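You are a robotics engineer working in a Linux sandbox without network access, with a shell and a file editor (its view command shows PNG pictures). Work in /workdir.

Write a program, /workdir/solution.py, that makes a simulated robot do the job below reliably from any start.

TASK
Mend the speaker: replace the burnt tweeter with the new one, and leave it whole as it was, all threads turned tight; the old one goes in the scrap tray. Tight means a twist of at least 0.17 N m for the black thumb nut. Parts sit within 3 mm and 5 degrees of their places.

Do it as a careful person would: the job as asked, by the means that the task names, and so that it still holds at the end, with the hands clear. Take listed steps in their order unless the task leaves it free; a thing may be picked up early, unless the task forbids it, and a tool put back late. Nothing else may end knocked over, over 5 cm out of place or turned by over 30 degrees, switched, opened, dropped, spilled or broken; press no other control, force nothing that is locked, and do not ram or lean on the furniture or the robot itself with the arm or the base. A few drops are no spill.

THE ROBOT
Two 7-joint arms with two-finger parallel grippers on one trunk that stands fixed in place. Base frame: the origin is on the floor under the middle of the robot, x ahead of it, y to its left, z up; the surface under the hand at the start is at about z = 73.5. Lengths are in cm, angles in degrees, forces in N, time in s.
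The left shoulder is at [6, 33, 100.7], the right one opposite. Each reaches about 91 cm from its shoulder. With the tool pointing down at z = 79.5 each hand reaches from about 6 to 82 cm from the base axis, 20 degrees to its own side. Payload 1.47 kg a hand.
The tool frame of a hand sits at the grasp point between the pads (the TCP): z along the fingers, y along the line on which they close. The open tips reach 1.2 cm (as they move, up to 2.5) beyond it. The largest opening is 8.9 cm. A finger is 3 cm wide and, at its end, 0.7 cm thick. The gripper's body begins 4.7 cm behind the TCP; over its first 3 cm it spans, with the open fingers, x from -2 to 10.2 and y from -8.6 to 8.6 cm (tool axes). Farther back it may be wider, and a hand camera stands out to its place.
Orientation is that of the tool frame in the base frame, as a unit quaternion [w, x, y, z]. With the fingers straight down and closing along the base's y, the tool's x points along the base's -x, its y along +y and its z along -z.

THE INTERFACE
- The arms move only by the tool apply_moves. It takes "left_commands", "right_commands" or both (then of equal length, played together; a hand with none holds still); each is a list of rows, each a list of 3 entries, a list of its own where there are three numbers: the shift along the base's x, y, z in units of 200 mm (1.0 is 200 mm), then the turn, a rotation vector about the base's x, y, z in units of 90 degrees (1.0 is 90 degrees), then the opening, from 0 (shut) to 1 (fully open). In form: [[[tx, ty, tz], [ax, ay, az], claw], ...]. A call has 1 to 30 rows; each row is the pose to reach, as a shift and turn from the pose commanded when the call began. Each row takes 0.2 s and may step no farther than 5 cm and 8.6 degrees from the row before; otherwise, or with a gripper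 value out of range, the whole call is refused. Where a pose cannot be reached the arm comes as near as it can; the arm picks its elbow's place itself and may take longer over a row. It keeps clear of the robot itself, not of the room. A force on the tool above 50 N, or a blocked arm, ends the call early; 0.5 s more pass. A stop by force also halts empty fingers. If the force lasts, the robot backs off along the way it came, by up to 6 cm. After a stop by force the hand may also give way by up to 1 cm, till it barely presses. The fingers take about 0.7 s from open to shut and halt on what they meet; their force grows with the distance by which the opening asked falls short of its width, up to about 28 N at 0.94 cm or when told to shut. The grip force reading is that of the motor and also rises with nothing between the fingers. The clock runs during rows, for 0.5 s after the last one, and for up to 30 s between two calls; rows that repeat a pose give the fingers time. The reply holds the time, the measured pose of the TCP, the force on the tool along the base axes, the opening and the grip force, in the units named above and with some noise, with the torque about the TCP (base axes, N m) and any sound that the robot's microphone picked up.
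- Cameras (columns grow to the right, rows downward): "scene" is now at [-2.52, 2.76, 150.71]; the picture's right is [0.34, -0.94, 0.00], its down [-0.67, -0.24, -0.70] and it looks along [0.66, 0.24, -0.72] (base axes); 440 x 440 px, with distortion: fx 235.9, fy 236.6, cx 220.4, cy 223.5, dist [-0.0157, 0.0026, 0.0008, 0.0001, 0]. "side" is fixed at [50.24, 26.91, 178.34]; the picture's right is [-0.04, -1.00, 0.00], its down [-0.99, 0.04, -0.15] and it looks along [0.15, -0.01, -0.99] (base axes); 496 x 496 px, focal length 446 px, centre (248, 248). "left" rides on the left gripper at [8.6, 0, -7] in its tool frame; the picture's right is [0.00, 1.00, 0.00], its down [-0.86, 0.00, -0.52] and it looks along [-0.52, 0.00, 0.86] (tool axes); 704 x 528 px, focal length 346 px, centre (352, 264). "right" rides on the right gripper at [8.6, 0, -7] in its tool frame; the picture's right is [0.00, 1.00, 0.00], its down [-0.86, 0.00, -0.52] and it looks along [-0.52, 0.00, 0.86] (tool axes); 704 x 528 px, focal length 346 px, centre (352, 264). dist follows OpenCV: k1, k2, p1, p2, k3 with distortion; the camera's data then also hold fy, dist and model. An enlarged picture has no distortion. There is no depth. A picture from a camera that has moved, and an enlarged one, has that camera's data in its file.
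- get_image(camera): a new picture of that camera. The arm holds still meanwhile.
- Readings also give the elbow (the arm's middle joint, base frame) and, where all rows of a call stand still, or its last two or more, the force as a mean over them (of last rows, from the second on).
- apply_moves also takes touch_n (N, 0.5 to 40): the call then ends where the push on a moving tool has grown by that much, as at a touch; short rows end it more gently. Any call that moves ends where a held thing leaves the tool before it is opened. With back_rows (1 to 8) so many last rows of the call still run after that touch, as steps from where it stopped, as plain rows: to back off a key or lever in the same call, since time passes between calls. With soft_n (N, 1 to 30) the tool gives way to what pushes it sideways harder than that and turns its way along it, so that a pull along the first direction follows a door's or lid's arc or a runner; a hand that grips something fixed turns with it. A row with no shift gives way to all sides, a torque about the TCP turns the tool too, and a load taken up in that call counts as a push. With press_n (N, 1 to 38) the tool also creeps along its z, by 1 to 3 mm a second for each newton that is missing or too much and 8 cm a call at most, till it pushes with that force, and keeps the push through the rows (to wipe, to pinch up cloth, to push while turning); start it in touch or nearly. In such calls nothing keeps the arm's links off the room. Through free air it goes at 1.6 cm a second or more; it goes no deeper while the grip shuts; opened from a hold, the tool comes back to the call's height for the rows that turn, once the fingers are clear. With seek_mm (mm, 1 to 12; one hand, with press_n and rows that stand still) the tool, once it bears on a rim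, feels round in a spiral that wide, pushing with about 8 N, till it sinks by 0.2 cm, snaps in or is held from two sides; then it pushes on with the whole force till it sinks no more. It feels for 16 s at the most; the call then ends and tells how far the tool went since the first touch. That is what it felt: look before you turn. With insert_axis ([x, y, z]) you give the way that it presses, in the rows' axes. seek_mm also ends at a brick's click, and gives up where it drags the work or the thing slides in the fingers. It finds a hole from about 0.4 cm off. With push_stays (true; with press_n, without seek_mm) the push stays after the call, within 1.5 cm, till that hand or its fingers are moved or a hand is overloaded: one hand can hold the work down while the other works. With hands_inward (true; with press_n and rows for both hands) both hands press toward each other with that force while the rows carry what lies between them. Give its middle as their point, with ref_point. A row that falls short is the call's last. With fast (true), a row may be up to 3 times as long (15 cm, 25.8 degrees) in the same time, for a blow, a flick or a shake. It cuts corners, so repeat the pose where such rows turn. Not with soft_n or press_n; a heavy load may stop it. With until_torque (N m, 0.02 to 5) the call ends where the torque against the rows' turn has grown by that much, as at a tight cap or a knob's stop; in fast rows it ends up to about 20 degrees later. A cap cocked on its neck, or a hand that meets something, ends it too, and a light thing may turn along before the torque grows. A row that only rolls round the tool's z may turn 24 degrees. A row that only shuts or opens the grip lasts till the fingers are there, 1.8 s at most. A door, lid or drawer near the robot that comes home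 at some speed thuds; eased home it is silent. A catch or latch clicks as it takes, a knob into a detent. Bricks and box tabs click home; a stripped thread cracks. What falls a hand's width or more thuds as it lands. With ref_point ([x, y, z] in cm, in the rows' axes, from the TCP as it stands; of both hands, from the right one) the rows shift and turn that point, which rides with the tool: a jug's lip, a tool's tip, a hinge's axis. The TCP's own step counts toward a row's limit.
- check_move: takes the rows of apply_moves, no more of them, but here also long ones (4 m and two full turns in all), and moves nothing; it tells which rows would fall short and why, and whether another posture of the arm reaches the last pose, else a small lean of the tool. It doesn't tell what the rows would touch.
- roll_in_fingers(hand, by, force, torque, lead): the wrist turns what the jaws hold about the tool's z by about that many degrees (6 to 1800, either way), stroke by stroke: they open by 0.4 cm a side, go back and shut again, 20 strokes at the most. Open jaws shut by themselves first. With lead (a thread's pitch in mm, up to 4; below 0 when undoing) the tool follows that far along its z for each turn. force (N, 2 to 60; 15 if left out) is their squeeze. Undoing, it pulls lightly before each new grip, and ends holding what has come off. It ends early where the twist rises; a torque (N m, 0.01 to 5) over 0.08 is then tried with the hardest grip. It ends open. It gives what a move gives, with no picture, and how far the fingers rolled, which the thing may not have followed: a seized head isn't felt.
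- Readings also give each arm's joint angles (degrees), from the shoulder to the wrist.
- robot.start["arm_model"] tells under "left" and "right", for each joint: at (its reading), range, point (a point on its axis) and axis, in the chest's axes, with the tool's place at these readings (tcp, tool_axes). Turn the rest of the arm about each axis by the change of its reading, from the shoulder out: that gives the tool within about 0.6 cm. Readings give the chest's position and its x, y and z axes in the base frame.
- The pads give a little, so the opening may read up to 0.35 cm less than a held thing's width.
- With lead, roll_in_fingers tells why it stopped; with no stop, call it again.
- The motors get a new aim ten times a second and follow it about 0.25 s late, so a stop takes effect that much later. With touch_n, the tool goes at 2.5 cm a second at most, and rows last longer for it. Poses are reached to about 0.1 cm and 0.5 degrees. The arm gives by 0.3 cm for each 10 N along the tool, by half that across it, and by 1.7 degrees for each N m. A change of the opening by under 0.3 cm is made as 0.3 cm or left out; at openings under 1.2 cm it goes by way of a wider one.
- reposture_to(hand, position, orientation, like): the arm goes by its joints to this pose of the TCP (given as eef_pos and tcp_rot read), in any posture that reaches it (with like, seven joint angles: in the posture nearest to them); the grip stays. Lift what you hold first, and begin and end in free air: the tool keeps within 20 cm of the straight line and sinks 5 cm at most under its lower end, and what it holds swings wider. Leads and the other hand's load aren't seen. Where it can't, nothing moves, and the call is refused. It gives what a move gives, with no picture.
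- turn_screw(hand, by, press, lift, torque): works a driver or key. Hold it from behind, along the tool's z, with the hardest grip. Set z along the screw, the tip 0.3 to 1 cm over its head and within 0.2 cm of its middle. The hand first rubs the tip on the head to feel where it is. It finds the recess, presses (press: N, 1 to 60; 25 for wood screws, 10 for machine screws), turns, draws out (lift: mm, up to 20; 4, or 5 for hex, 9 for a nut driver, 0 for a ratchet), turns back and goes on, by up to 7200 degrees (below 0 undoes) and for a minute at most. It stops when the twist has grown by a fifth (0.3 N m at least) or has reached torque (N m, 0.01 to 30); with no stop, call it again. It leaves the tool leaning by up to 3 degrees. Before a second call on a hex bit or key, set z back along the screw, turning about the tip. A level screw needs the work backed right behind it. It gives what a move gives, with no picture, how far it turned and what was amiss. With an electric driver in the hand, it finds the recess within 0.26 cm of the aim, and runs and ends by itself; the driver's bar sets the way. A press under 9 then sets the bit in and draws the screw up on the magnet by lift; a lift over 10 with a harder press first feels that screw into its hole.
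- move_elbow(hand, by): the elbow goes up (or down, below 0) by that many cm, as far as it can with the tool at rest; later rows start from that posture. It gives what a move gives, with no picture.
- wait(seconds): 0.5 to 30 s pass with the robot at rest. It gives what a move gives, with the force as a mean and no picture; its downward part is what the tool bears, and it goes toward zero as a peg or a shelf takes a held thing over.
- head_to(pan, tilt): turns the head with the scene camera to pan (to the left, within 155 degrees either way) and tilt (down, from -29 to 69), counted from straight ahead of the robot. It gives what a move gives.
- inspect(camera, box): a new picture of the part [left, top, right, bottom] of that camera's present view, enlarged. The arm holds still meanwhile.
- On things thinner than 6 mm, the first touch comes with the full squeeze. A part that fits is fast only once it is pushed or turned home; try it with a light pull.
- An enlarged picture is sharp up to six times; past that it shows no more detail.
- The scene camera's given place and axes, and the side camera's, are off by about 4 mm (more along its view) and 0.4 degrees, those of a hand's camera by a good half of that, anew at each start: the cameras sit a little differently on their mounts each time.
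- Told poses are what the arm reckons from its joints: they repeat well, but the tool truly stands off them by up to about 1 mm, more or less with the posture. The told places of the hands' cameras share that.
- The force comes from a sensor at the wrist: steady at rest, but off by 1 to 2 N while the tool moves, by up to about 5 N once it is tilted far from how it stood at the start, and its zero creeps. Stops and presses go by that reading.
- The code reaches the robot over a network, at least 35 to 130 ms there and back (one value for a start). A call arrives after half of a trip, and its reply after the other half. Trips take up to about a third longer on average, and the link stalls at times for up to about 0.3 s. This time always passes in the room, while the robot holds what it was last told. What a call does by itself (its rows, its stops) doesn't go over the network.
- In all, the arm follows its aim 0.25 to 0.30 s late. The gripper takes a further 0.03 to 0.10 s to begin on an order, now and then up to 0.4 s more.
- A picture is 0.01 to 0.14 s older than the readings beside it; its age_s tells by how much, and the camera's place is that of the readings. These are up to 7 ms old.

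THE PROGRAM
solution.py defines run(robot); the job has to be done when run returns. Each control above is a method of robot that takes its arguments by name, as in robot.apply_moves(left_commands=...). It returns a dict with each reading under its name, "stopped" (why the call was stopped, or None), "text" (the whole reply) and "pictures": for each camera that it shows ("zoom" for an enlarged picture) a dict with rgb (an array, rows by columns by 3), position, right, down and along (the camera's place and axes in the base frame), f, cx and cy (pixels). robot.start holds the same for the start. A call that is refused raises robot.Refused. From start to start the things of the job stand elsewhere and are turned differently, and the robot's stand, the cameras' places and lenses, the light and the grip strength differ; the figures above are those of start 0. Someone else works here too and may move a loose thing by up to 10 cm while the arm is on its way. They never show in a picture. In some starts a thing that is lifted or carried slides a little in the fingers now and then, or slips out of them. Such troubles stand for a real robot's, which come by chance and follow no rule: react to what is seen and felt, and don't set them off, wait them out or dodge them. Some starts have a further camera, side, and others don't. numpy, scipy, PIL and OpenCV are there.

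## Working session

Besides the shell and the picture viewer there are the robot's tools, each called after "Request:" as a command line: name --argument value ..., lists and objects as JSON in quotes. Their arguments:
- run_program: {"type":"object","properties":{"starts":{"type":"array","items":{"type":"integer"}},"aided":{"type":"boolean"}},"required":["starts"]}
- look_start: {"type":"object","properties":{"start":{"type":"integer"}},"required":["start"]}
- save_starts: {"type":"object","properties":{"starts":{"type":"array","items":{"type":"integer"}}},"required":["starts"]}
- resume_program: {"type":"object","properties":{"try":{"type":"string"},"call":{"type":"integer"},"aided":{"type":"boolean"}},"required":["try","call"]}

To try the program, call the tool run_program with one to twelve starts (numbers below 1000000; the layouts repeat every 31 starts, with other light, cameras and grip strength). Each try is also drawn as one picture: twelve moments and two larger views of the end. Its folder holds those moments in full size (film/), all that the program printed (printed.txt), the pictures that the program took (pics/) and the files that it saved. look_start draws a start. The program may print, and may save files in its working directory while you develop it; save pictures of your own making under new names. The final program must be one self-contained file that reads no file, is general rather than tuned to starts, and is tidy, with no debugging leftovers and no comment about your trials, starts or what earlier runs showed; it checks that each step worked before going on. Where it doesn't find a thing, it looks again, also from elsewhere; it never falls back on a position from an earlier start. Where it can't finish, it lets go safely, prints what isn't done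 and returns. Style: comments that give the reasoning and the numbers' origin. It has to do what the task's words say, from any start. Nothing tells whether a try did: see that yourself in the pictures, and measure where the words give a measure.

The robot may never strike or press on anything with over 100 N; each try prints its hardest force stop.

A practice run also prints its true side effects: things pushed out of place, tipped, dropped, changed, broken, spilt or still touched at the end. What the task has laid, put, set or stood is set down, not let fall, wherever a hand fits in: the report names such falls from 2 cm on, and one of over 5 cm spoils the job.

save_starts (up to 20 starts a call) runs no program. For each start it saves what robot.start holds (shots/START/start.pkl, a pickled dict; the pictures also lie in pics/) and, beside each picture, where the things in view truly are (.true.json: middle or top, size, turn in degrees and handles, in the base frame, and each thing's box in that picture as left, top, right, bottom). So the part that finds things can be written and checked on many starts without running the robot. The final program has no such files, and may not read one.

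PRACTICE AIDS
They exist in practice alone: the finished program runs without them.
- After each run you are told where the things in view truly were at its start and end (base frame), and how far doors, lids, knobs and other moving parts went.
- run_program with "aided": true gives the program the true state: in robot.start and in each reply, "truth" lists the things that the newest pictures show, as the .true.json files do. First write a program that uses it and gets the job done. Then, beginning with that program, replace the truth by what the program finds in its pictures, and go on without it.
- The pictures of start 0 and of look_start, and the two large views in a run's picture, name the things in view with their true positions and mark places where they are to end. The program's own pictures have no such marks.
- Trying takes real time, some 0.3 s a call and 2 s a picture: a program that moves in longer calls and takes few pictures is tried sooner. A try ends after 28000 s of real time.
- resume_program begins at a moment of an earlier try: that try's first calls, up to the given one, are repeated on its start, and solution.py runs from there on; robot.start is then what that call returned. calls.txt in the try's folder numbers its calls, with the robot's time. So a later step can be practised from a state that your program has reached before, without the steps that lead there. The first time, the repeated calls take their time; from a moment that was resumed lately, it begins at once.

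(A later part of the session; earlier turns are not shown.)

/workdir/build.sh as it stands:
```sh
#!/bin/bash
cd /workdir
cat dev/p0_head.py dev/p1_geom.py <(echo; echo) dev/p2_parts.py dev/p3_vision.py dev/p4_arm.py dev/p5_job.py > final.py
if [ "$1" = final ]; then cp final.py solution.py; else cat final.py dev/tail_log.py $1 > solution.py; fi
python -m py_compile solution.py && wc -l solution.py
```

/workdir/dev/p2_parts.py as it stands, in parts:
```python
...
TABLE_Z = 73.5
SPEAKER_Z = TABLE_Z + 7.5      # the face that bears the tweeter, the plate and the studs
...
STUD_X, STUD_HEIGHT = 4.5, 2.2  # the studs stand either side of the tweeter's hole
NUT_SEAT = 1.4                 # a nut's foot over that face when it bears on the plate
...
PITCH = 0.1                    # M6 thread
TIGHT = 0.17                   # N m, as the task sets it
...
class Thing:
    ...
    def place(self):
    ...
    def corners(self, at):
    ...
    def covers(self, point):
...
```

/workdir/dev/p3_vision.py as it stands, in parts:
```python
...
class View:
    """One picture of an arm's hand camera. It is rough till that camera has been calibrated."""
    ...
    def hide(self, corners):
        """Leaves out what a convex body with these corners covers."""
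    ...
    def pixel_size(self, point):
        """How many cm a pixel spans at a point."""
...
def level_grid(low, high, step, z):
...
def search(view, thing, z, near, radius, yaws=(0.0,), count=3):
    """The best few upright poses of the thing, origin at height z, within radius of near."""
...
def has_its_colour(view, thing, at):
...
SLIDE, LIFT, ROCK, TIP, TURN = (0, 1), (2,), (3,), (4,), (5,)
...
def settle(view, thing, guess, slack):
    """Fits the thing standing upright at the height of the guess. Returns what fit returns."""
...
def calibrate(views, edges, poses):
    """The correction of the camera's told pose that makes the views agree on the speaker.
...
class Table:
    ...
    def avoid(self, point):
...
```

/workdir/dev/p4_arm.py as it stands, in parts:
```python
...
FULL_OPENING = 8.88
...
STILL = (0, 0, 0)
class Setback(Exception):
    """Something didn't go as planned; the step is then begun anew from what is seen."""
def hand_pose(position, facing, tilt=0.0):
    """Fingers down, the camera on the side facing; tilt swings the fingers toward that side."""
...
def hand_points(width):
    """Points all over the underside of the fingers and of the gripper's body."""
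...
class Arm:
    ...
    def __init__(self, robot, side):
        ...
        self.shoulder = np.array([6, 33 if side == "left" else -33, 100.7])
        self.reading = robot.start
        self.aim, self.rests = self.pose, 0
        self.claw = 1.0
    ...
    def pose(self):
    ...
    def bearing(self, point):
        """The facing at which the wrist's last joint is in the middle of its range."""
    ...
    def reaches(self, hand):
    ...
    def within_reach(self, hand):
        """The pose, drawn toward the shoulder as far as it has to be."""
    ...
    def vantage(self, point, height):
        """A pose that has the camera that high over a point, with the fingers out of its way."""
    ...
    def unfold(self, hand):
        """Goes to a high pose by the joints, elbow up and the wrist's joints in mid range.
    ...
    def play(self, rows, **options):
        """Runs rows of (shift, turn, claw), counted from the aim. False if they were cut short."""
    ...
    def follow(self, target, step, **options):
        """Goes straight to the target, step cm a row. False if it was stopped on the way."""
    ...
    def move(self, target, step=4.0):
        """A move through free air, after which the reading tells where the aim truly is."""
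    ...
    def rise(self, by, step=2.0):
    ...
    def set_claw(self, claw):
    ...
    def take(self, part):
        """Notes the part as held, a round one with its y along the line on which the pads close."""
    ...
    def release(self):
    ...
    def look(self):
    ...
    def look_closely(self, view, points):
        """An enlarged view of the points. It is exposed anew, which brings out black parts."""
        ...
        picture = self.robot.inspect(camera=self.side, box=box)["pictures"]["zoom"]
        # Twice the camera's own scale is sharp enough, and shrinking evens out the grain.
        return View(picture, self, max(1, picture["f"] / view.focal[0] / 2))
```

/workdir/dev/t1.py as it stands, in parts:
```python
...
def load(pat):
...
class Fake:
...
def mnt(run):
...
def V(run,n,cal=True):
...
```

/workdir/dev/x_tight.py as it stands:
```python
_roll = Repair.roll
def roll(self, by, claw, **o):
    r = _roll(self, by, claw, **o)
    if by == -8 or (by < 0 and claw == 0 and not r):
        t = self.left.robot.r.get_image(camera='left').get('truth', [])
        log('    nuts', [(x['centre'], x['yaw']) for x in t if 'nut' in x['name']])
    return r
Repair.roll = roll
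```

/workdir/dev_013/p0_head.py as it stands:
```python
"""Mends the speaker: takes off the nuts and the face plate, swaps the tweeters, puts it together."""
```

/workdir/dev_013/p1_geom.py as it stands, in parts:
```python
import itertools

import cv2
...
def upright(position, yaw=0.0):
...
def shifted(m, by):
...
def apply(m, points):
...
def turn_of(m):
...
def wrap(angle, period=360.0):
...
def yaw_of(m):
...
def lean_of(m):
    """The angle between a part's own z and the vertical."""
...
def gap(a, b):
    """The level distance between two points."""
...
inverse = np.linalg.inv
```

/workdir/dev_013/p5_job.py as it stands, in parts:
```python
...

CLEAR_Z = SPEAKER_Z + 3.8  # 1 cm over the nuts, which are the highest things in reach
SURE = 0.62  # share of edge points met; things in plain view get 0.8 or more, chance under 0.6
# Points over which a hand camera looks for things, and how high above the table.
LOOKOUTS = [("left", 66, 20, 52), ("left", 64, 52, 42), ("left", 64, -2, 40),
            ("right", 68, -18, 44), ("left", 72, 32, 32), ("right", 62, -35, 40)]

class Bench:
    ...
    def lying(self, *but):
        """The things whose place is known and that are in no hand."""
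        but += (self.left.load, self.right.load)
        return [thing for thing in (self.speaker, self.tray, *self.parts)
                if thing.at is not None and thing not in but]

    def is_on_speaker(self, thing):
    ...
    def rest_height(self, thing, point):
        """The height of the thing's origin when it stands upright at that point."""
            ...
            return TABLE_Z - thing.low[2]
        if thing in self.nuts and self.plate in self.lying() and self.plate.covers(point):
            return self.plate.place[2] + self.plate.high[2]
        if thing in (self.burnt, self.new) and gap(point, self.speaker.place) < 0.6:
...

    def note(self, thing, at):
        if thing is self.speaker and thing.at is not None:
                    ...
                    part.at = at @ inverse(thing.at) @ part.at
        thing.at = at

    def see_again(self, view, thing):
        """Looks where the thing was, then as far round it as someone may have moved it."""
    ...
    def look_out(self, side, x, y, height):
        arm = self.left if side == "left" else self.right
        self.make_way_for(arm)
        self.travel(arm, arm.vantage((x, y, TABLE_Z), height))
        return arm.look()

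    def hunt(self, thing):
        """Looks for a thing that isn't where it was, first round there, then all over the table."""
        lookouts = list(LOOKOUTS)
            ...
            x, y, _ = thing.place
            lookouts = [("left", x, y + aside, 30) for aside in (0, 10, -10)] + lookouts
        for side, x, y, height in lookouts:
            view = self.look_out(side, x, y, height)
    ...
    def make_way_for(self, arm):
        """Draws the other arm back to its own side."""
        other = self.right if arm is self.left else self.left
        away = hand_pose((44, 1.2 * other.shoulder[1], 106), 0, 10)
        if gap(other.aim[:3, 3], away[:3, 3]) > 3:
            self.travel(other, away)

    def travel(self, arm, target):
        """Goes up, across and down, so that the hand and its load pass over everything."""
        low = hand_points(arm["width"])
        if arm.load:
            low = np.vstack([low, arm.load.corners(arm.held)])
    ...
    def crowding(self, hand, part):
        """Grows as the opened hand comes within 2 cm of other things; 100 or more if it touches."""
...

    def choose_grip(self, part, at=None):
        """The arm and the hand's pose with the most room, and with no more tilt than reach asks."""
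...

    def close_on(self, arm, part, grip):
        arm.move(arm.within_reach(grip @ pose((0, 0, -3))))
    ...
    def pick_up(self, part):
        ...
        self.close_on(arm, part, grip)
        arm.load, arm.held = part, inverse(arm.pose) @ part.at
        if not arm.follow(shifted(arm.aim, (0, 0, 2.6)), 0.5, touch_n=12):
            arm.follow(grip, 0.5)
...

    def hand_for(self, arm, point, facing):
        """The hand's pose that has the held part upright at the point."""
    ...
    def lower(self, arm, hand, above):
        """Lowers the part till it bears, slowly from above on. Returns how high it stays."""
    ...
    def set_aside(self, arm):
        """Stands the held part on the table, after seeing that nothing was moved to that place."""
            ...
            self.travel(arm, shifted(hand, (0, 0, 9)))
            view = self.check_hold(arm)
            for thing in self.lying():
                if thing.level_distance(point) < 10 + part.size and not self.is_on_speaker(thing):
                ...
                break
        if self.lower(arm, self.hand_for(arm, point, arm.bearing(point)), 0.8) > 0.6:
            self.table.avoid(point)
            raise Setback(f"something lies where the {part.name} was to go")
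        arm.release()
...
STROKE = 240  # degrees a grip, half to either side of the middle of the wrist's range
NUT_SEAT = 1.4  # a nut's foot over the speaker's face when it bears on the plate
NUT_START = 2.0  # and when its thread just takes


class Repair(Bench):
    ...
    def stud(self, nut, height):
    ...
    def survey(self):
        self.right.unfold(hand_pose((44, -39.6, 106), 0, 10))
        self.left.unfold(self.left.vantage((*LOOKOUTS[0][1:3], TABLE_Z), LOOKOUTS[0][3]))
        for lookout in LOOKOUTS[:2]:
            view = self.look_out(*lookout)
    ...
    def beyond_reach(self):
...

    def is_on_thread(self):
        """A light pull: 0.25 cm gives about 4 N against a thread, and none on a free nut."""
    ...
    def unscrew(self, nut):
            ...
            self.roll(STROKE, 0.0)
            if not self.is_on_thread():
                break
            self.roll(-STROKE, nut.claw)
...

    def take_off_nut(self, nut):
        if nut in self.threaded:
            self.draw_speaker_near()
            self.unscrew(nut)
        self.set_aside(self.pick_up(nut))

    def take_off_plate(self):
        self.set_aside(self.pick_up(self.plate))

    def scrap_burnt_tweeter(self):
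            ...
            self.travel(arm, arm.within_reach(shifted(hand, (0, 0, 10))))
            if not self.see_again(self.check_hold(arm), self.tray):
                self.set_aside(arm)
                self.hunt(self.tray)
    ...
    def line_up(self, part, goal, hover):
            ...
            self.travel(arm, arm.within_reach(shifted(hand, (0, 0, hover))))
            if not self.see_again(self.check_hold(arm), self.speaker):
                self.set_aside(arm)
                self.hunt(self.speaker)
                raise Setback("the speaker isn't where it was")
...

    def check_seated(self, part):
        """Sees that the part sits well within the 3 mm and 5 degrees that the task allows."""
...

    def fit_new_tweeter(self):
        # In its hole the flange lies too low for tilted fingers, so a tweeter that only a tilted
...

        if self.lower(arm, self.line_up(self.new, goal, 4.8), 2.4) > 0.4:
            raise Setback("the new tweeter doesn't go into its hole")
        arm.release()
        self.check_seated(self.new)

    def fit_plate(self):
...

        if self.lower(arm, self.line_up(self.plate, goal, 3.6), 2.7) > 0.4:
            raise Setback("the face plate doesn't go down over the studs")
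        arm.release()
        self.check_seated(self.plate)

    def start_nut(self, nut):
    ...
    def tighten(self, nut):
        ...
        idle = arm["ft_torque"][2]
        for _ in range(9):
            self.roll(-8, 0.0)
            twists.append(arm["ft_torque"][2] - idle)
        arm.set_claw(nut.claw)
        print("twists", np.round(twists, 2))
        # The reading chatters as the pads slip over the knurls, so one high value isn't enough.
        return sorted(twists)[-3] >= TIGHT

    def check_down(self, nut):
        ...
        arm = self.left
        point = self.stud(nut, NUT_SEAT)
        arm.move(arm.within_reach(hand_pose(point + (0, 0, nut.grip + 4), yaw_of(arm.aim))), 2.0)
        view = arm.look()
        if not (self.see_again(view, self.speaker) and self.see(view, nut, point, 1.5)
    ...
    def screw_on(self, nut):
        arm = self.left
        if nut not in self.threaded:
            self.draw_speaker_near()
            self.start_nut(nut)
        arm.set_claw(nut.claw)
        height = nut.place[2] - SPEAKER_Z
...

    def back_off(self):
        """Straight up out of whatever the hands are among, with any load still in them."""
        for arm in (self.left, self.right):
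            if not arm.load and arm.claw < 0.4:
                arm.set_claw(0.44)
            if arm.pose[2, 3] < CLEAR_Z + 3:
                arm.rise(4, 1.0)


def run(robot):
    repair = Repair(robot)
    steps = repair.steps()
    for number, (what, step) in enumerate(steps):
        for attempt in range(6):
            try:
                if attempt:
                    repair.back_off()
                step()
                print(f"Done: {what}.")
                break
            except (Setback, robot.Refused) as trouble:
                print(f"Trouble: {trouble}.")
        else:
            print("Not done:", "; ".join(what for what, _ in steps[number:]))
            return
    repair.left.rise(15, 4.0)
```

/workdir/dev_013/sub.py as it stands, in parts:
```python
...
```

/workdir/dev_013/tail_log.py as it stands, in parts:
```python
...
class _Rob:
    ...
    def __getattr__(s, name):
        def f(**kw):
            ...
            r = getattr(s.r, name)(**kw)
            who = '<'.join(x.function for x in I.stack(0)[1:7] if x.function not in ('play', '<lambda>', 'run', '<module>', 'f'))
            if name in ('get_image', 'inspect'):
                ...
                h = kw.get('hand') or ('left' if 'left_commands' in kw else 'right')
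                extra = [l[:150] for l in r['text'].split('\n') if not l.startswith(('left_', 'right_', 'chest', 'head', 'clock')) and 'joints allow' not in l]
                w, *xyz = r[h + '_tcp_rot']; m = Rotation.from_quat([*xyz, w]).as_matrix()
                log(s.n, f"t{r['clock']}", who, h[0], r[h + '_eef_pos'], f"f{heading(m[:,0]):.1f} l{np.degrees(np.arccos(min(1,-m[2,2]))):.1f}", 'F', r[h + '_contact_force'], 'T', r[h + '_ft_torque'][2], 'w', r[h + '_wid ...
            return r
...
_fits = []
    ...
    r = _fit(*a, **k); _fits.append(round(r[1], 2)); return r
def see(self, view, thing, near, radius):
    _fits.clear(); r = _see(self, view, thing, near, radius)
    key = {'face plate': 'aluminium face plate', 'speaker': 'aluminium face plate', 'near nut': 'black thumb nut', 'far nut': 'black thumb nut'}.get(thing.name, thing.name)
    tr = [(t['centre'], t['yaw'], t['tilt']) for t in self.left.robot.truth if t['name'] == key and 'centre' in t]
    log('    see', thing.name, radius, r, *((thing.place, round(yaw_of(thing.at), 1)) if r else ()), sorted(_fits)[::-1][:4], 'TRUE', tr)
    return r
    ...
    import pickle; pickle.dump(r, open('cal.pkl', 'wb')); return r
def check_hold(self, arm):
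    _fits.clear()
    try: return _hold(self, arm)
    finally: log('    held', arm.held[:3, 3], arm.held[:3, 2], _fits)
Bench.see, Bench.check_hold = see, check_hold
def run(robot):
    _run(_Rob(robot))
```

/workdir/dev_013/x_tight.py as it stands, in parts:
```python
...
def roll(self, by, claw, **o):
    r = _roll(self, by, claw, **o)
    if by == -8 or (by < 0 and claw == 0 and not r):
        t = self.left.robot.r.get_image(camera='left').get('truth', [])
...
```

```bash
cd /workdir && cat > /tmp/e2.py <<'E'
exec(open('dev/sub.py').read())
sub('dev/p0_head.py', "import itertools\n", "import contextlib\nimport itertools\n")
sub(P4, '''        self.reading = robot.start
''', '''        self.folded = hand_pose((38, 0.9 * self.shoulder[1], 108), 0, 10)  # out of the way
        self.reading = robot.start
''')
sub(P4, '''        # Twice the camera's own scale is sharp enough, and shrinking evens out the grain.
        return View(picture, self, max(1, picture["f"] / view.focal[0] / 2))
''', '''        # 0.02 cm a pixel is sharp enough, and shrinking to that evens out the grain.
        scale = np.clip(view.pixel_size(points.mean(0)) / 0.02, 2, 4)
        return View(picture, self, max(1, picture["f"] / view.focal[0] / scale))
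''')
sub(P5, '''CLEAR_Z = SPEAKER_Z + 3.8  # 1 cm over the nuts, which are the highest things in reach
SURE = 0.62  # share of edge points met; things in plain view get 0.8 or more, chance under 0.6
''', '''CLEAR_Z = SPEAKER_Z + 4.3  # 1.5 cm over the nuts, which are the highest things in reach
SURE = 0.62  # share of edge points met; things in plain view get 0.8 or more, chance under 0.6
''')
sub(P5, '("right", 62, -35, 40)]', '("right", 64, -28, 36)]')
sub(P5, '''        but += (self.left.load, self.right.load)
        return [thing for thing in (self.speaker, self.tray, *self.parts)
                if thing.at is not None and thing not in but]
''', '''        but += (self.left.load, self.right.load)
        return [thing for thing in (self.speaker, self.tray, *self.parts)
                if thing.at is not None and not thing.astray and thing not in but]
''')
sub(P5, '''        if thing in self.nuts and self.plate in self.lying() and self.plate.covers(point):
''', '''        studs = apply(self.speaker.at, [(-STUD_X, 0, 0), (STUD_X, 0, 0)])
        if thing in self.nuts and min(gap(point, stud) for stud in studs) < 1:
            # On a stud a nut stays as high as it was left, and one that fell there stays on top.
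            return SPEAKER_Z + NUT_START if thing.astray else thing.place[2]
        if thing in self.nuts and self.plate in self.lying() and self.plate.covers(point):
''')
s=open(P5).read()
a=s.index('    def see(self'); b=s.index('    def note(self')
s=s[:a]+'''    def may_stand(self, thing, at):
        """Whether something bears the thing in that pose, and its twin isn't known to be there."""
        point = at[:3, 3]
        twins = [nut for nut in self.lying(thing) if nut in self.nuts and thing in self.nuts]
        return (abs(self.rest_height(thing, point) - point[2]) < 0.1
                and all(gap(twin.place, point) > 1.5 for twin in twins))

    def candidates(self, view, thing, near, radius):
        """Fits of the upright thing within radius of near, at each height that it may have."""
        yaws = np.arange(0, max(thing.period, 1), 4)
        if thing.period and radius < 3:
            yaws = yaw_of(thing.at) + np.arange(-8, 9, 2)
        elif thing is self.speaker and thing.at is not None:
            # Where its ends are out of view, it also fits turned end for end about the woofer.
            yaws = yaw_of(thing.at) + np.arange(-80, 81, 4)
        ground = level_grid(np.subtract(near[:2], radius), np.add(near[:2], radius + 0.01),
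                            radius / 6, 0).reshape(-1, 3)
        ground = [*ground, *(other.place for other in self.lying()
                             if gap(other.place, near) < 1.5 * radius)]
        fits = []
        for z in {round(self.rest_height(thing, point), 2) for point in ground}:
            # The search is as coarse as about a fortieth of the thing's size.
            fits += [settle(view, thing, guess, thing.size / 40)
                     for guess in search(view, thing, z, near, radius, yaws)]
            if thing.at is not None and abs(thing.place[2] - z) < 0.1:
                fits.append(settle(view, thing, upright((*thing.place[:2], z), yaw_of(thing.at)), 0))
        return [(at, share) for at, share, _ in sorted(fits, key=lambda found: -found[2])
                if share > 0.3 and self.may_stand(thing, at) and has_its_colour(view, thing, at)]

    def see(self, view, thing, near, radius):
        """Looks for the upright thing within radius of near, and notes its pose if it is there."""
        enlarged = []
        for at, share in self.candidates(view, thing, near, radius):
            if thing in self.nuts:
                # Small and black as it is, only an enlarged view tells a nut from other things.
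                if len(enlarged) == 4 or any(gap(at[:3, 3], other) < 0.3 for other in enlarged):
                    continue
                enlarged.append(at[:3, 3])
                close = view.arm.look_closely(view, thing.corners(at))
                at, share, _ = settle(close, thing, at, 0.15)
            # The speaker's straight edges also fit well where it is shifted along them.
            if share > (0.72 if thing is self.speaker else SURE):
                if thing.at is not None and thing.period == 180:
                    # Of its two like ends, take each to be the one that was there before.
                    before = yaw_of(thing.at)
                    at = upright(at[:3, 3], before + wrap(yaw_of(at) - before, 180))
                self.note(thing, at)
                return True
        return False

'''+s[b:]
open(P5,'w').write(s)
sub(P5, '''        thing.at = at

    def see_again''', '''        thing.at, thing.astray = at, False

    def see_again''')
sub(P5, '''        self.travel(arm, arm.vantage((x, y, TABLE_Z), height))
''', '''        arm.unfold(arm.vantage((x, y, TABLE_Z), height))
''')
sub(P5, '''            lookouts = [("left", x, y + aside, 30) for aside in (0, 10, -10)] + lookouts
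''', '''            side = "left" if y > -10 else "right"
            lookouts = [(side, x, y + aside, 32) for aside in (0, 10, -10)] + lookouts
''')
sub(P5, '''        """Draws the other arm back to its own side."""
        other = self.right if arm is self.left else self.left
        away = hand_pose((44, 1.2 * other.shoulder[1], 106), 0, 10)
        if gap(other.aim[:3, 3], away[:3, 3]) > 3:
            self.travel(other, away)
''', '''        """Draws the other arm back to its own side."""
        other = self.right if arm is self.left else self.left
        if gap(other.aim[:3, 3], other.folded[:3, 3]) > 3:
            other.unfold(other.folded)
''')
sub(P5, '''        low = hand_points(arm["width"])
''', '''        self.make_way_for(arm)
        if arm.aim[2, 3] > SPEAKER_Z + 20:  # from a lookout, or from being folded
            above = hand_pose((*target[:2, 3], SPEAKER_Z + 16), arm.bearing(target[:3, 3]))
            arm.unfold(arm.within_reach(shifted(above, STILL)))
        low = hand_points(arm["width"])
'''.replace("shifted(above, STILL)","above"))
s=open(P5).read()
a=s.index('    def choose_grip('); b=s.index('    def close_on(')
s=s[:a]+'''    def choose_grip(self, part, former=None):
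        """The arm and the hand's pose with the most room, and with no more tilt than reach asks."""
        options = []
        for arm, tilt in itertools.product((self.left, self.right), range(0, 41, 10)):
            for turn in range(0, 360, part.period or 15):
                # The hand tilts about the middle of the pads' hold, 2.05 cm beyond the TCP.
                hand = hand_pose((0, 0, part.grip - 2.05), turn, tilt) @ pose((0, 0, -2.05))
                hand = part.at @ hand
                twist = abs(arm.twist(hand))
                if twist <= 100 and arm.reaches(shifted(hand, (0, 0, 2))):
                    cost = twist / 100 + tilt / 4 + 2 * (tilt > 0) + 6 * (arm is self.right)
                    if former is not None:  # a look is the more exact, the less the hand moves after it
                        cost += np.linalg.norm(turn_of(hand @ inverse(former))) / 30
                    options.append((cost + self.crowding(hand, part), arm, hand))
        if not options or min(option[0] for option in options) >= 100:
            raise Setback(f"no hand gets at the {part.name}")
        return min(options, key=lambda option: option[0])[1:]

    def approach(self, part):
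        """Brings open fingers over the part, looking twice on the way, as it may be moved."""
        for _ in range(5):
            if part.astray:
                self.hunt(part)
            arm, grip = self.choose_grip(part)
            arm.set_claw(part.claw)
            for back in (10, 3.5):
                self.travel(arm, arm.within_reach(grip @ pose((0, 0, -back))))
                view, before = arm.look(), part.place
                things = [self.speaker, part] if self.is_on_speaker(part) else [part]
                missing = next((thing for thing in things if not self.see_again(view, thing)), None)
                if missing:
                    self.hunt(missing)
                if missing or gap(before, part.place) > 1.5:
                    break
                chosen, grip = self.choose_grip(part, grip)
                if chosen is not arm:
                    break
            else:
                return arm, grip
        raise Setback(f"the {part.name} doesn't stay where it is seen")

'''+s[b:]
a=s.index('    def check_hold('); b=s.index('    def hand_for(')
s=s[:a]+'''    def check_hold(self, arm):
        """Measures how the part sits in the fingers.

        Returns a view of what lies round it, and whether the part could be made out.
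        """
        part, view = arm.load, arm.look()
        expected = arm.pose @ arm.held
        close = arm.look_closely(view, part.corners(expected)) if part in self.nuts else view
        # Between two flat pads a part can slide, and tip about the line on which they close.
        free = SLIDE + LIFT + TURN * bool(part.period)
        best, most = None, 0
        for tip, sink in itertools.product((0, 12, -12, 25, -25), (0, 0.4, 0.8, 1.2)):
            start = expected @ pose((0, 0, -sink), (0, tip, 0))
            point = start[:3, 3]
            found = search(close, part, point[2], point, 1.5, [yaw_of(expected)], 1)
            for guess in [start, *(shifted(start, at[:3, 3] - point) for at in found)]:
                at, share, met = fit(close, part.edges, guess, free + TIP, 0.2)
                if share > SURE and met > most:
                    best, most, sure = at, met, share > 0.75
            if best is not None and sure:
                break
        if best is not None:
            if np.radians(lean_of(inverse(expected) @ best)) * part.size < 0.06:
                # So little at the rim is the picture's noise rather than a tipping.
                level = shifted(expected, best[:3, 3] - expected[:3, 3])
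                best = fit(close, part.edges, level, free)[0]
            part.at, arm.held = best, inverse(arm.pose) @ best
        view.hide(part.corners(part.at))
        return view, best is not None

'''+s[b:]
open(P5,'w').write(s)
sub(P5, "        arm.load, arm.held = part, inverse(arm.pose) @ part.at\n", "        arm.take(part)\n")
sub(P5, '''            view = self.check_hold(arm)
            for thing in self.lying():''', '''            view, measured = self.check_hold(arm)
            for thing in self.lying():''')
sub(P5, '''        if self.lower(arm, self.hand_for(arm, point, arm.bearing(point)), 0.8) > 0.6:
            self.table.avoid(point)
''', '''        leeway = 0.6 if measured else 2.0
        if self.lower(arm, self.hand_for(arm, point, arm.bearing(point)), leeway + 0.2) > leeway:
            self.table.avoid(point)
''')
sub(P5, '''NUT_SEAT = 1.4  # a nut's foot over the speaker's face when it bears on the plate
NUT_START = 2.0  # and when its thread just takes
''', '')
sub(P5, '''        self.right.unfold(hand_pose((44, -39.6, 106), 0, 10))
        self.left.unfold(self.left.vantage((*LOOKOUTS[0][1:3], TABLE_Z), LOOKOUTS[0][3]))
''', '')
s=open(P5).read()
a=s.index('    def is_on_thread('); b=s.index('    def take_off_nut(')
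s=s[:a]+'''    def lifts_off(self):
        """Lifts the gripped nut off its stud, unless a light pull shows that the thread holds."""
        arm, start = self.left, self.left.aim
        # Arm and pads give by 0.06 cm a newton, so 0.3 cm beyond any push pulls with about 5 N.
        arm.play([((0, 0, 0.3 + 0.07 * max(arm.push, 0)), STILL, 0.0)] * 3)
        if arm.push > -1.5 and arm.follow(shifted(arm.aim, (0, 0, 1.2)), 0.3, touch_n=5):
            return True
        arm.follow(start, 1.0)
        return False

    def unscrew(self, nut):
        arm = self.left
        self.approach(nut)
        if self.beyond_reach():
            raise Setback("the speaker isn't where it was")
        height = nut.place[2] - SPEAKER_Z
        point = self.stud(nut, height + nut.grip)
        self.close_on(arm, nut, hand_pose(point, arm.bearing(point) - STROKE / 2))
        for _ in range(16):  # the thread takes about six turns
            self.roll(STROKE, 0.0)
            height = min(height + PITCH * STROKE / 360, NUT_START)
            nut.at = upright(self.stud(nut, height))
            if self.lifts_off():
                self.threaded.discard(nut)
                nut.at = upright(apply(arm.pose, (0, 0, nut.grip)))
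                return arm.take(nut)
            self.roll(-STROKE, nut.claw)
        raise Setback(f"the {nut.name} doesn't come off")

'''+s[b:]
open(P5,'w').write(s)
sub(P5, '''            if not self.see_again(self.check_hold(arm), self.tray):
''', '''            view, measured = self.check_hold(arm)
            if not self.see_again(view, self.tray):
''')
sub(P5, '''        if self.lower(arm, self.hand_for(arm, point, arm.bearing(point)), 0.8) > 0.6:
            raise Setback("the burnt''', '''        leeway = 0.6 if measured else 2.0
        if self.lower(arm, self.hand_for(arm, point, arm.bearing(point)), leeway + 0.2) > leeway:
            raise Setback("the burnt''')
sub(P5, '''            if not self.see_again(self.check_hold(arm), self.speaker):
                self.set_aside(arm)
''', '''            view, measured = self.check_hold(arm)
            if not measured or lean_of(arm.held) < (174 if part in self.nuts else 167):
                self.set_aside(arm)
                raise Setback(f"the {part.name} has shifted in the fingers")
            if not self.see_again(view, self.speaker):
                self.set_aside(arm)
''')
s=open(P5).read()
a=s.index('    def check_seated('); b=s.index('    def fit_new_tweeter(')
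s=s[:a]+'''    def seat(self, part, goal, hover, above):
        """Puts the held part home, and sees that it is well within the task's 3 mm and 5 degrees."""
        arm, hand = self.left, self.line_up(part, goal, hover)
        if self.lower(arm, hand, above) > 0.4:
            # With under 1 mm of play it may catch on a rim, and then has to be felt home.
            arm.play([(STILL, STILL, 0.0)] * 3, press_n=8, seek_mm=3)
        if arm.pose[2, 3] - hand[2, 3] > 0.4:
            raise Setback(f"the {part.name} doesn't go down into its place")
        arm.release()
        part.at = upright(self.speaker.place, yaw_of(part.at))
        arm.rise(4.5)
        view = arm.look()
        if not (self.see_again(view, self.speaker) and self.see(view, part, part.place, 1.5)):
            raise Setback(f"the {part.name} isn't in its place")
        free = SLIDE + LIFT + ROCK + TIP + TURN * bool(part.period)
        off = inverse(self.speaker.at) @ fit(view, part.edges, part.at, free)[0]
        if (gap(off[:3, 3], STILL) > 0.25 or off[2, 3] > 0.4 or lean_of(off) > 4
                or part.period and abs(wrap(yaw_of(off), 180)) > 3):
            raise Setback(f"the {part.name} sits askew")

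'''+s[b:]
open(P5,'w').write(s)
sub(P5, '''        if self.lower(arm, self.line_up(self.new, goal, 4.8), 2.4) > 0.4:
            raise Setback("the new tweeter doesn't go into its hole")
        arm.release()
        self.check_seated(self.new)
''', '''        self.seat(self.new, goal, 4.8, 2.4)
''')
sub(P5, '''        if self.lower(arm, self.line_up(self.plate, goal, 3.6), 2.7) > 0.4:
            raise Setback("the face plate doesn't go down over the studs")
        arm.release()
        self.check_seated(self.plate)
''', '''        self.seat(self.plate, goal, 3.8, 2.7)
''')
sub(P5, '''        if not self.is_on_thread():
            raise Setback(f"the {nut.name} didn't take''', '''        if self.lifts_off():
            raise Setback(f"the {nut.name} didn't take''')
sub(P5, '''        for _ in range(9):
            self.roll(-8, 0.0)
''', '''        for _ in range(15):
            self.roll(-6, 0.0)
''')
sub(P5, '''        print("twists", np.round(twists, 2))
''', '')
sub(P5, "return sorted(twists)[-3] >= TIGHT", "return sorted(twists)[-3] >= TIGHT + 0.02")
sub(P5, '''        point = self.stud(nut, NUT_SEAT)
        arm.move(''', '''        point = self.stud(nut, NUT_SEAT)
        nut.at = upright(point)
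        arm.move(''')
sub(P5, '''        if nut not in self.threaded:
            self.draw_speaker_near()
            self.start_nut(nut)
''', '''        self.draw_speaker_near()
        if nut in self.threaded:
            self.approach(nut)
        else:
            self.start_nut(nut)
''')
s=open(P5).read()
a=s.index('    def back_off(')
s=s[:a]+'''    def back_off(self):
        """Goes straight up out of whatever the hands are among, with any load that comes along."""
        for arm in (self.left, self.right):
            if not arm.load and arm.claw == 0:
                arm.set_claw(min((arm["width"] + 1.5) / FULL_OPENING, 1.0))
            if arm.pose[2, 3] < CLEAR_Z + 3:
                up = arm.within_reach(shifted(arm.aim, (0, 0, 4)))
                if not arm.follow(up, 0.5, touch_n=10) and arm.load:
                    arm.release()
                    arm.move(up, 1.0)

    def let_go(self):
        """Sets down what is still held, if need be right where it is, and lifts the hands clear."""
        for arm in (self.left, self.right):
            with contextlib.suppress(Setback, arm.robot.Refused):
                if arm.load:
                    self.set_aside(arm)
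            with contextlib.suppress(Setback, arm.robot.Refused):
                if arm.load:
                    arm.follow(shifted(arm.aim, (0, 0, TABLE_Z - arm.aim[2, 3])), 0.4, touch_n=4)
                    arm.release()
            with contextlib.suppress(Setback, arm.robot.Refused):
                self.back_off()
                if arm.aim[2, 3] < SPEAKER_Z + 15:
                    arm.rise(SPEAKER_Z + 18 - arm.aim[2, 3], 3.0)

    def persist(self, step):
        """Tries a step, and after a setback again from what is then seen. True once it is done."""
        for attempt in range(8):
            try:
                if attempt:
                    self.back_off()
                if attempt in (3, 6):  # what fails time and again may come from a bad grip
                    for arm in (self.left, self.right):
                        if arm.load:
                            self.set_aside(arm)
                step()
                return True
            except (Setback, self.left.robot.Refused) as trouble:
                print(f"Trouble: {trouble}.")
        return False


def run(robot):
    repair = Repair(robot)
    steps = repair.steps()
    while steps and repair.persist(steps[0][1]):
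        print(f"Done: {steps.pop(0)[0]}.")
    repair.let_go()
    if steps:
        print("Not done:", "; ".join(what for what, _ in steps))
'''
open(P5,'w').write(s)
# logging
sub('dev/x_tight.py', "by == -8 or", "by == -6 and self.left.robot.n % 3 == 0 or")
sub('dev/tail_log.py', "if x.function not in ('play', '<lambda>', 'run', '<module>', 'f'))", "if x.function not in ('play', '<lambda>', 'run', '<module>', 'f', 'persist', '<genexpr>', 'follow'))")
sub('dev/tail_log.py', "and 'joints allow' not in l]", "and 'joints allow' not in l and 'so far' not in l]")
sub('dev/tail_log.py', "'g', r[h + '_grip_force'], *extra)", "'g', r[h + '_grip_force'], *(['elbow', r[h + '_elbow'], r[h + '_joint angles']] if name == 'reposture_to' or abs(r[h + '_elbow'][1]) > 42 else []), *extra)")
sub('dev/tail_log.py', "_fits.clear(); r = _see(self, view, thing, near, radius)", "_fits.clear(); r = _see(self, view, thing, near, radius); zoomed = _fits[-1:] if 'nut' in thing.name else ''")
sub('dev/tail_log.py', "sorted(_fits)[::-1][:4], 'TRUE'", "sorted(_fits)[::-1][:4], zoomed, 'TRUE'")
E
python /tmp/e2.py && ./build.sh && cat dev/t10.py
```

```text
Traceback (most recent call last):
  File "/tmp/e2.py", line 2, in <module>
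    sub('dev/p0_head.py', "import itertools\n", "import contextlib\nimport itertools\n")
    ~~~^^^^^^^^^^^^^^^^^^^^^^^^^^^^^^^^^^^^^^^^^^^^^^^^^^^^^^^^^^^^^^^^^^^^^^^^^^^^^^^^^
  File "<string>", line 2, in sub
AssertionError: ('dev/p0_head.py', 'import itertools\n', 0)
```

```bash
cd /workdir && cat dev/p0_head.py | head; echo ----; head -8 dev/p1_geom.py
```

```text
"""Mends the speaker: takes off the nuts and the face plate, swaps the tweeters, puts it together."""
----
import itertools

import cv2
import numpy as np
from scipy.optimize import least_squares
from scipy.spatial.transform import Rotation

# ----------------------------------------------------------------------------------------------
```

```bash
cd /workdir && sed -i "s#sub('dev/p0_head.py'#sub(P1#" /tmp/e2.py && python /tmp/e2.py && ./build.sh && cat dev/t10.py
```

```text
1415 solution.py
exec(open('dev/t1.py').read())
import os
_fit=fit; F=[]
def fit(*a):
    r=_fit(*a); F.append((round(r[1],2),int(r[2]))); return r
for run,off,at0 in (('012_start30',(0.027,0.12,-0.06),upright((76.1,21.6,81),-14)),('012_start1',(-0.16,0.04,-0.07),upright((62.1,26,81),49.5))):
  mount=pickle.load(open(f'runs/{run}/cal.pkl','rb'))[0]
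  for f in sorted(glob.glob(f'runs/{run}/q*.pkl')):
    d=load(run+'/'+os.path.basename(f))
    if d['pic']['f']>400: continue
    v=view_of(d,mount,off); b=Bench(Fake(d['last']))
    tr=[t for t in d['truth'] if t['name']=='aluminium face plate']
    at=at0
    if run=='012_start30' and int(f[-8:-4])>24: at=upright((71.15,23.05,81),-9)
    out=[]
    for rad,err in ((1.5,0.1),(1.5,0.8),(13,6),(30,10)):
        b.speaker.at=upright(at[:3,3]+(err,-err*.5,0),yaw_of(at)+3*err); F.clear(); t0=time.time()
        r=b.see(v,b.speaker,b.speaker.place,rad)
        out.append(('%5.2f %5.2f %5.1f'%(*(b.speaker.place-at[:3,3])[:2],wrap(yaw_of(b.speaker.at)-yaw_of(at))) if r else '      --         ')+' %s'%[x[0] for x in sorted(F)[::-1][:2]]+' %d'%sorted(F+[(0,0)])[-1][1])
    print(os.path.basename(f),' | '.join(out))
```

```bash
cd /workdir && cat > dev/t11.py <<'E'
exec(open('dev/t1.py').read())
import os
_settle=settle; F=[]
def settle(*a):
    r=_settle(*a); F.append(round(r[1],2)); return r
for run in sys.argv[1:]:
    ds=[(int(f[-8:-4]),pickle.load(open(f,'rb'))) for f in sorted(glob.glob(f'runs/{run}/q*.pkl'))[:9]]
    b=None; views=[]; poses=[]; out=[]
    for n,d0 in ds:
        d,v=V(run,n,False)
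        if b is None:
            b=Bench(Fake(d['last'])); b.see(v,b.speaker,(66,20),42); edges=np.vstack([b.speaker.edges,b.plate.edges]); continue
        if not d['tag'].startswith('look<study') and 'hunt' not in d['tag']: continue
        F.clear(); t0=time.time(); r=b.see_again(v,b.speaker); out.append((r,sorted(F)[::-1][:2],round(time.time()-t0,1)))
        if r and len(views)<5: views.append(v); poses.append(fit(v,edges,b.speaker.at,ANY,0.4)[0])
    print(run,out)
    if len(views)==5:
        m,at,e=calibrate(views,edges,poses); o=mnt(run)
        print('   new',m[:3,3],turn_of(m),at[:3,3],round(yaw_of(at),2),round(e,3),' old',*((o[:3,3],turn_of(o)) if o is not None else ()))
E
python dev/t11.py 013_start1 013_start3 013_start2 013_start8 013_start11 013_start19 013_start22 013_start30
```

```text
013_start1 [(True, [0.99, 0.99], 0.2), (True, [0.95, 0.2], 0.1), (True, [0.99, 0.17], 0.1), (True, [0.96, 0.55], 0.2), (True, [0.97, 0.15], 0.1)]
   new [ 0.258 -0.217 -0.021] [ 0.332  0.187 -0.191] [62.171 26.036 81.   ] 49.72 0.224  old [ 0.253  0.663 -1.477] [ 0.318  0.201 -0.23 ]
013_start3 [(True, [0.98, 0.98], 0.2), (True, [0.99, 0.99], 0.2), (True, [0.99, 0.67], 0.1), (True, [0.99, 0.99], 0.2), (True, [0.99, 0.99], 0.2), (True, [0.98, 0.98], 0.2), (True, [0.99, 0.99], 0.2)]
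   new [ 0.076  0.135 -0.57 ] [ 0.125 -0.153 -0.33 ] [67.032 14.461 81.   ] 16.6 0.184  old
013_start2 [(True, [0.99, 0.99], 0.2), (True, [0.99, 0.99], 0.3), (True, [0.99, 0.99], 0.2), (True, [0.98, 0.98], 0.2), (True, [0.98, 0.98], 0.3)]
   new [-0.11   0.215 -0.109] [-0.058  0.106 -0.202] [69.519 28.465 81.   ] 27.61 0.23  old [-0.124  0.233 -0.12 ] [-0.044  0.152 -0.23 ]
013_start8 [(True, [0.98, 0.98], 0.1), (True, [0.99, 0.99], 0.2), (True, [0.98, 0.98], 0.2), (True, [0.97, 0.97], 0.2), (True, [0.96, 0.16], 0.2)]
   new [ 0.145 -0.291 -0.063] [-0.036 -0.065  0.248] [75.697 18.928 81.   ] -54.43 0.231  old [ 0.14  -0.297 -0.066] [-0.064 -0.035  0.173]
013_start11 [(True, [0.99, 0.99], 0.2), (True, [0.96, 0.96], 0.2), (True, [0.99, 0.99], 0.2), (True, [0.98, 0.98], 0.2), (True, [0.96, 0.1], 0.1)]
   new [-0.104  0.19   0.006] [-0.04  -0.253  0.06 ] [66.96  23.393 81.   ] 43.89 0.226  old [-0.071  0.186 -0.024] [-0.112 -0.321  0.014]
013_start19 [(True, [0.97, 0.96], 0.2), (True, [0.98, 0.98], 0.1), (True, [0.98, 0.98], 0.1), (True, [0.98, 0.98], 0.1), (True, [0.95, 0.77], 0.2)]
   new [-0.155  0.065  0.176] [ 0.09   0.089 -0.403] [64.905 15.138 81.   ] 5.16 0.291  old [-0.171  0.067  0.178] [ 0.08   0.142 -0.452]
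013_start22 [(True, [0.97, 0.97], 0.2), (True, [0.98, 0.98], 0.2), (True, [0.95, 0.95], 0.2), (True, [0.96, 0.96], 0.3), (True, [0.94, 0.94], 0.3)]
   new [ 0.122 -0.252  0.186] [-0.245  0.224 -0.233] [75.895 21.558 81.   ] -61.14 0.338  old [ 0.129 -0.247  0.175] [-0.259  0.2   -0.181]
013_start30 [(True, [0.99, 0.98], 0.3), (True, [0.99, 0.99], 0.2), (True, [0.99, 0.99], 0.2), (True, [0.99, 0.99], 0.2), (True, [0.94, 0.79], 0.3)]
   new [-0.068 -0.15  -0.032] [-0.03  0.14  0.26] [76.174 21.586 81.   ] -14.26 0.239  old [-0.07  -0.135 -0.076] [-0.072  0.168  0.14 ]
```

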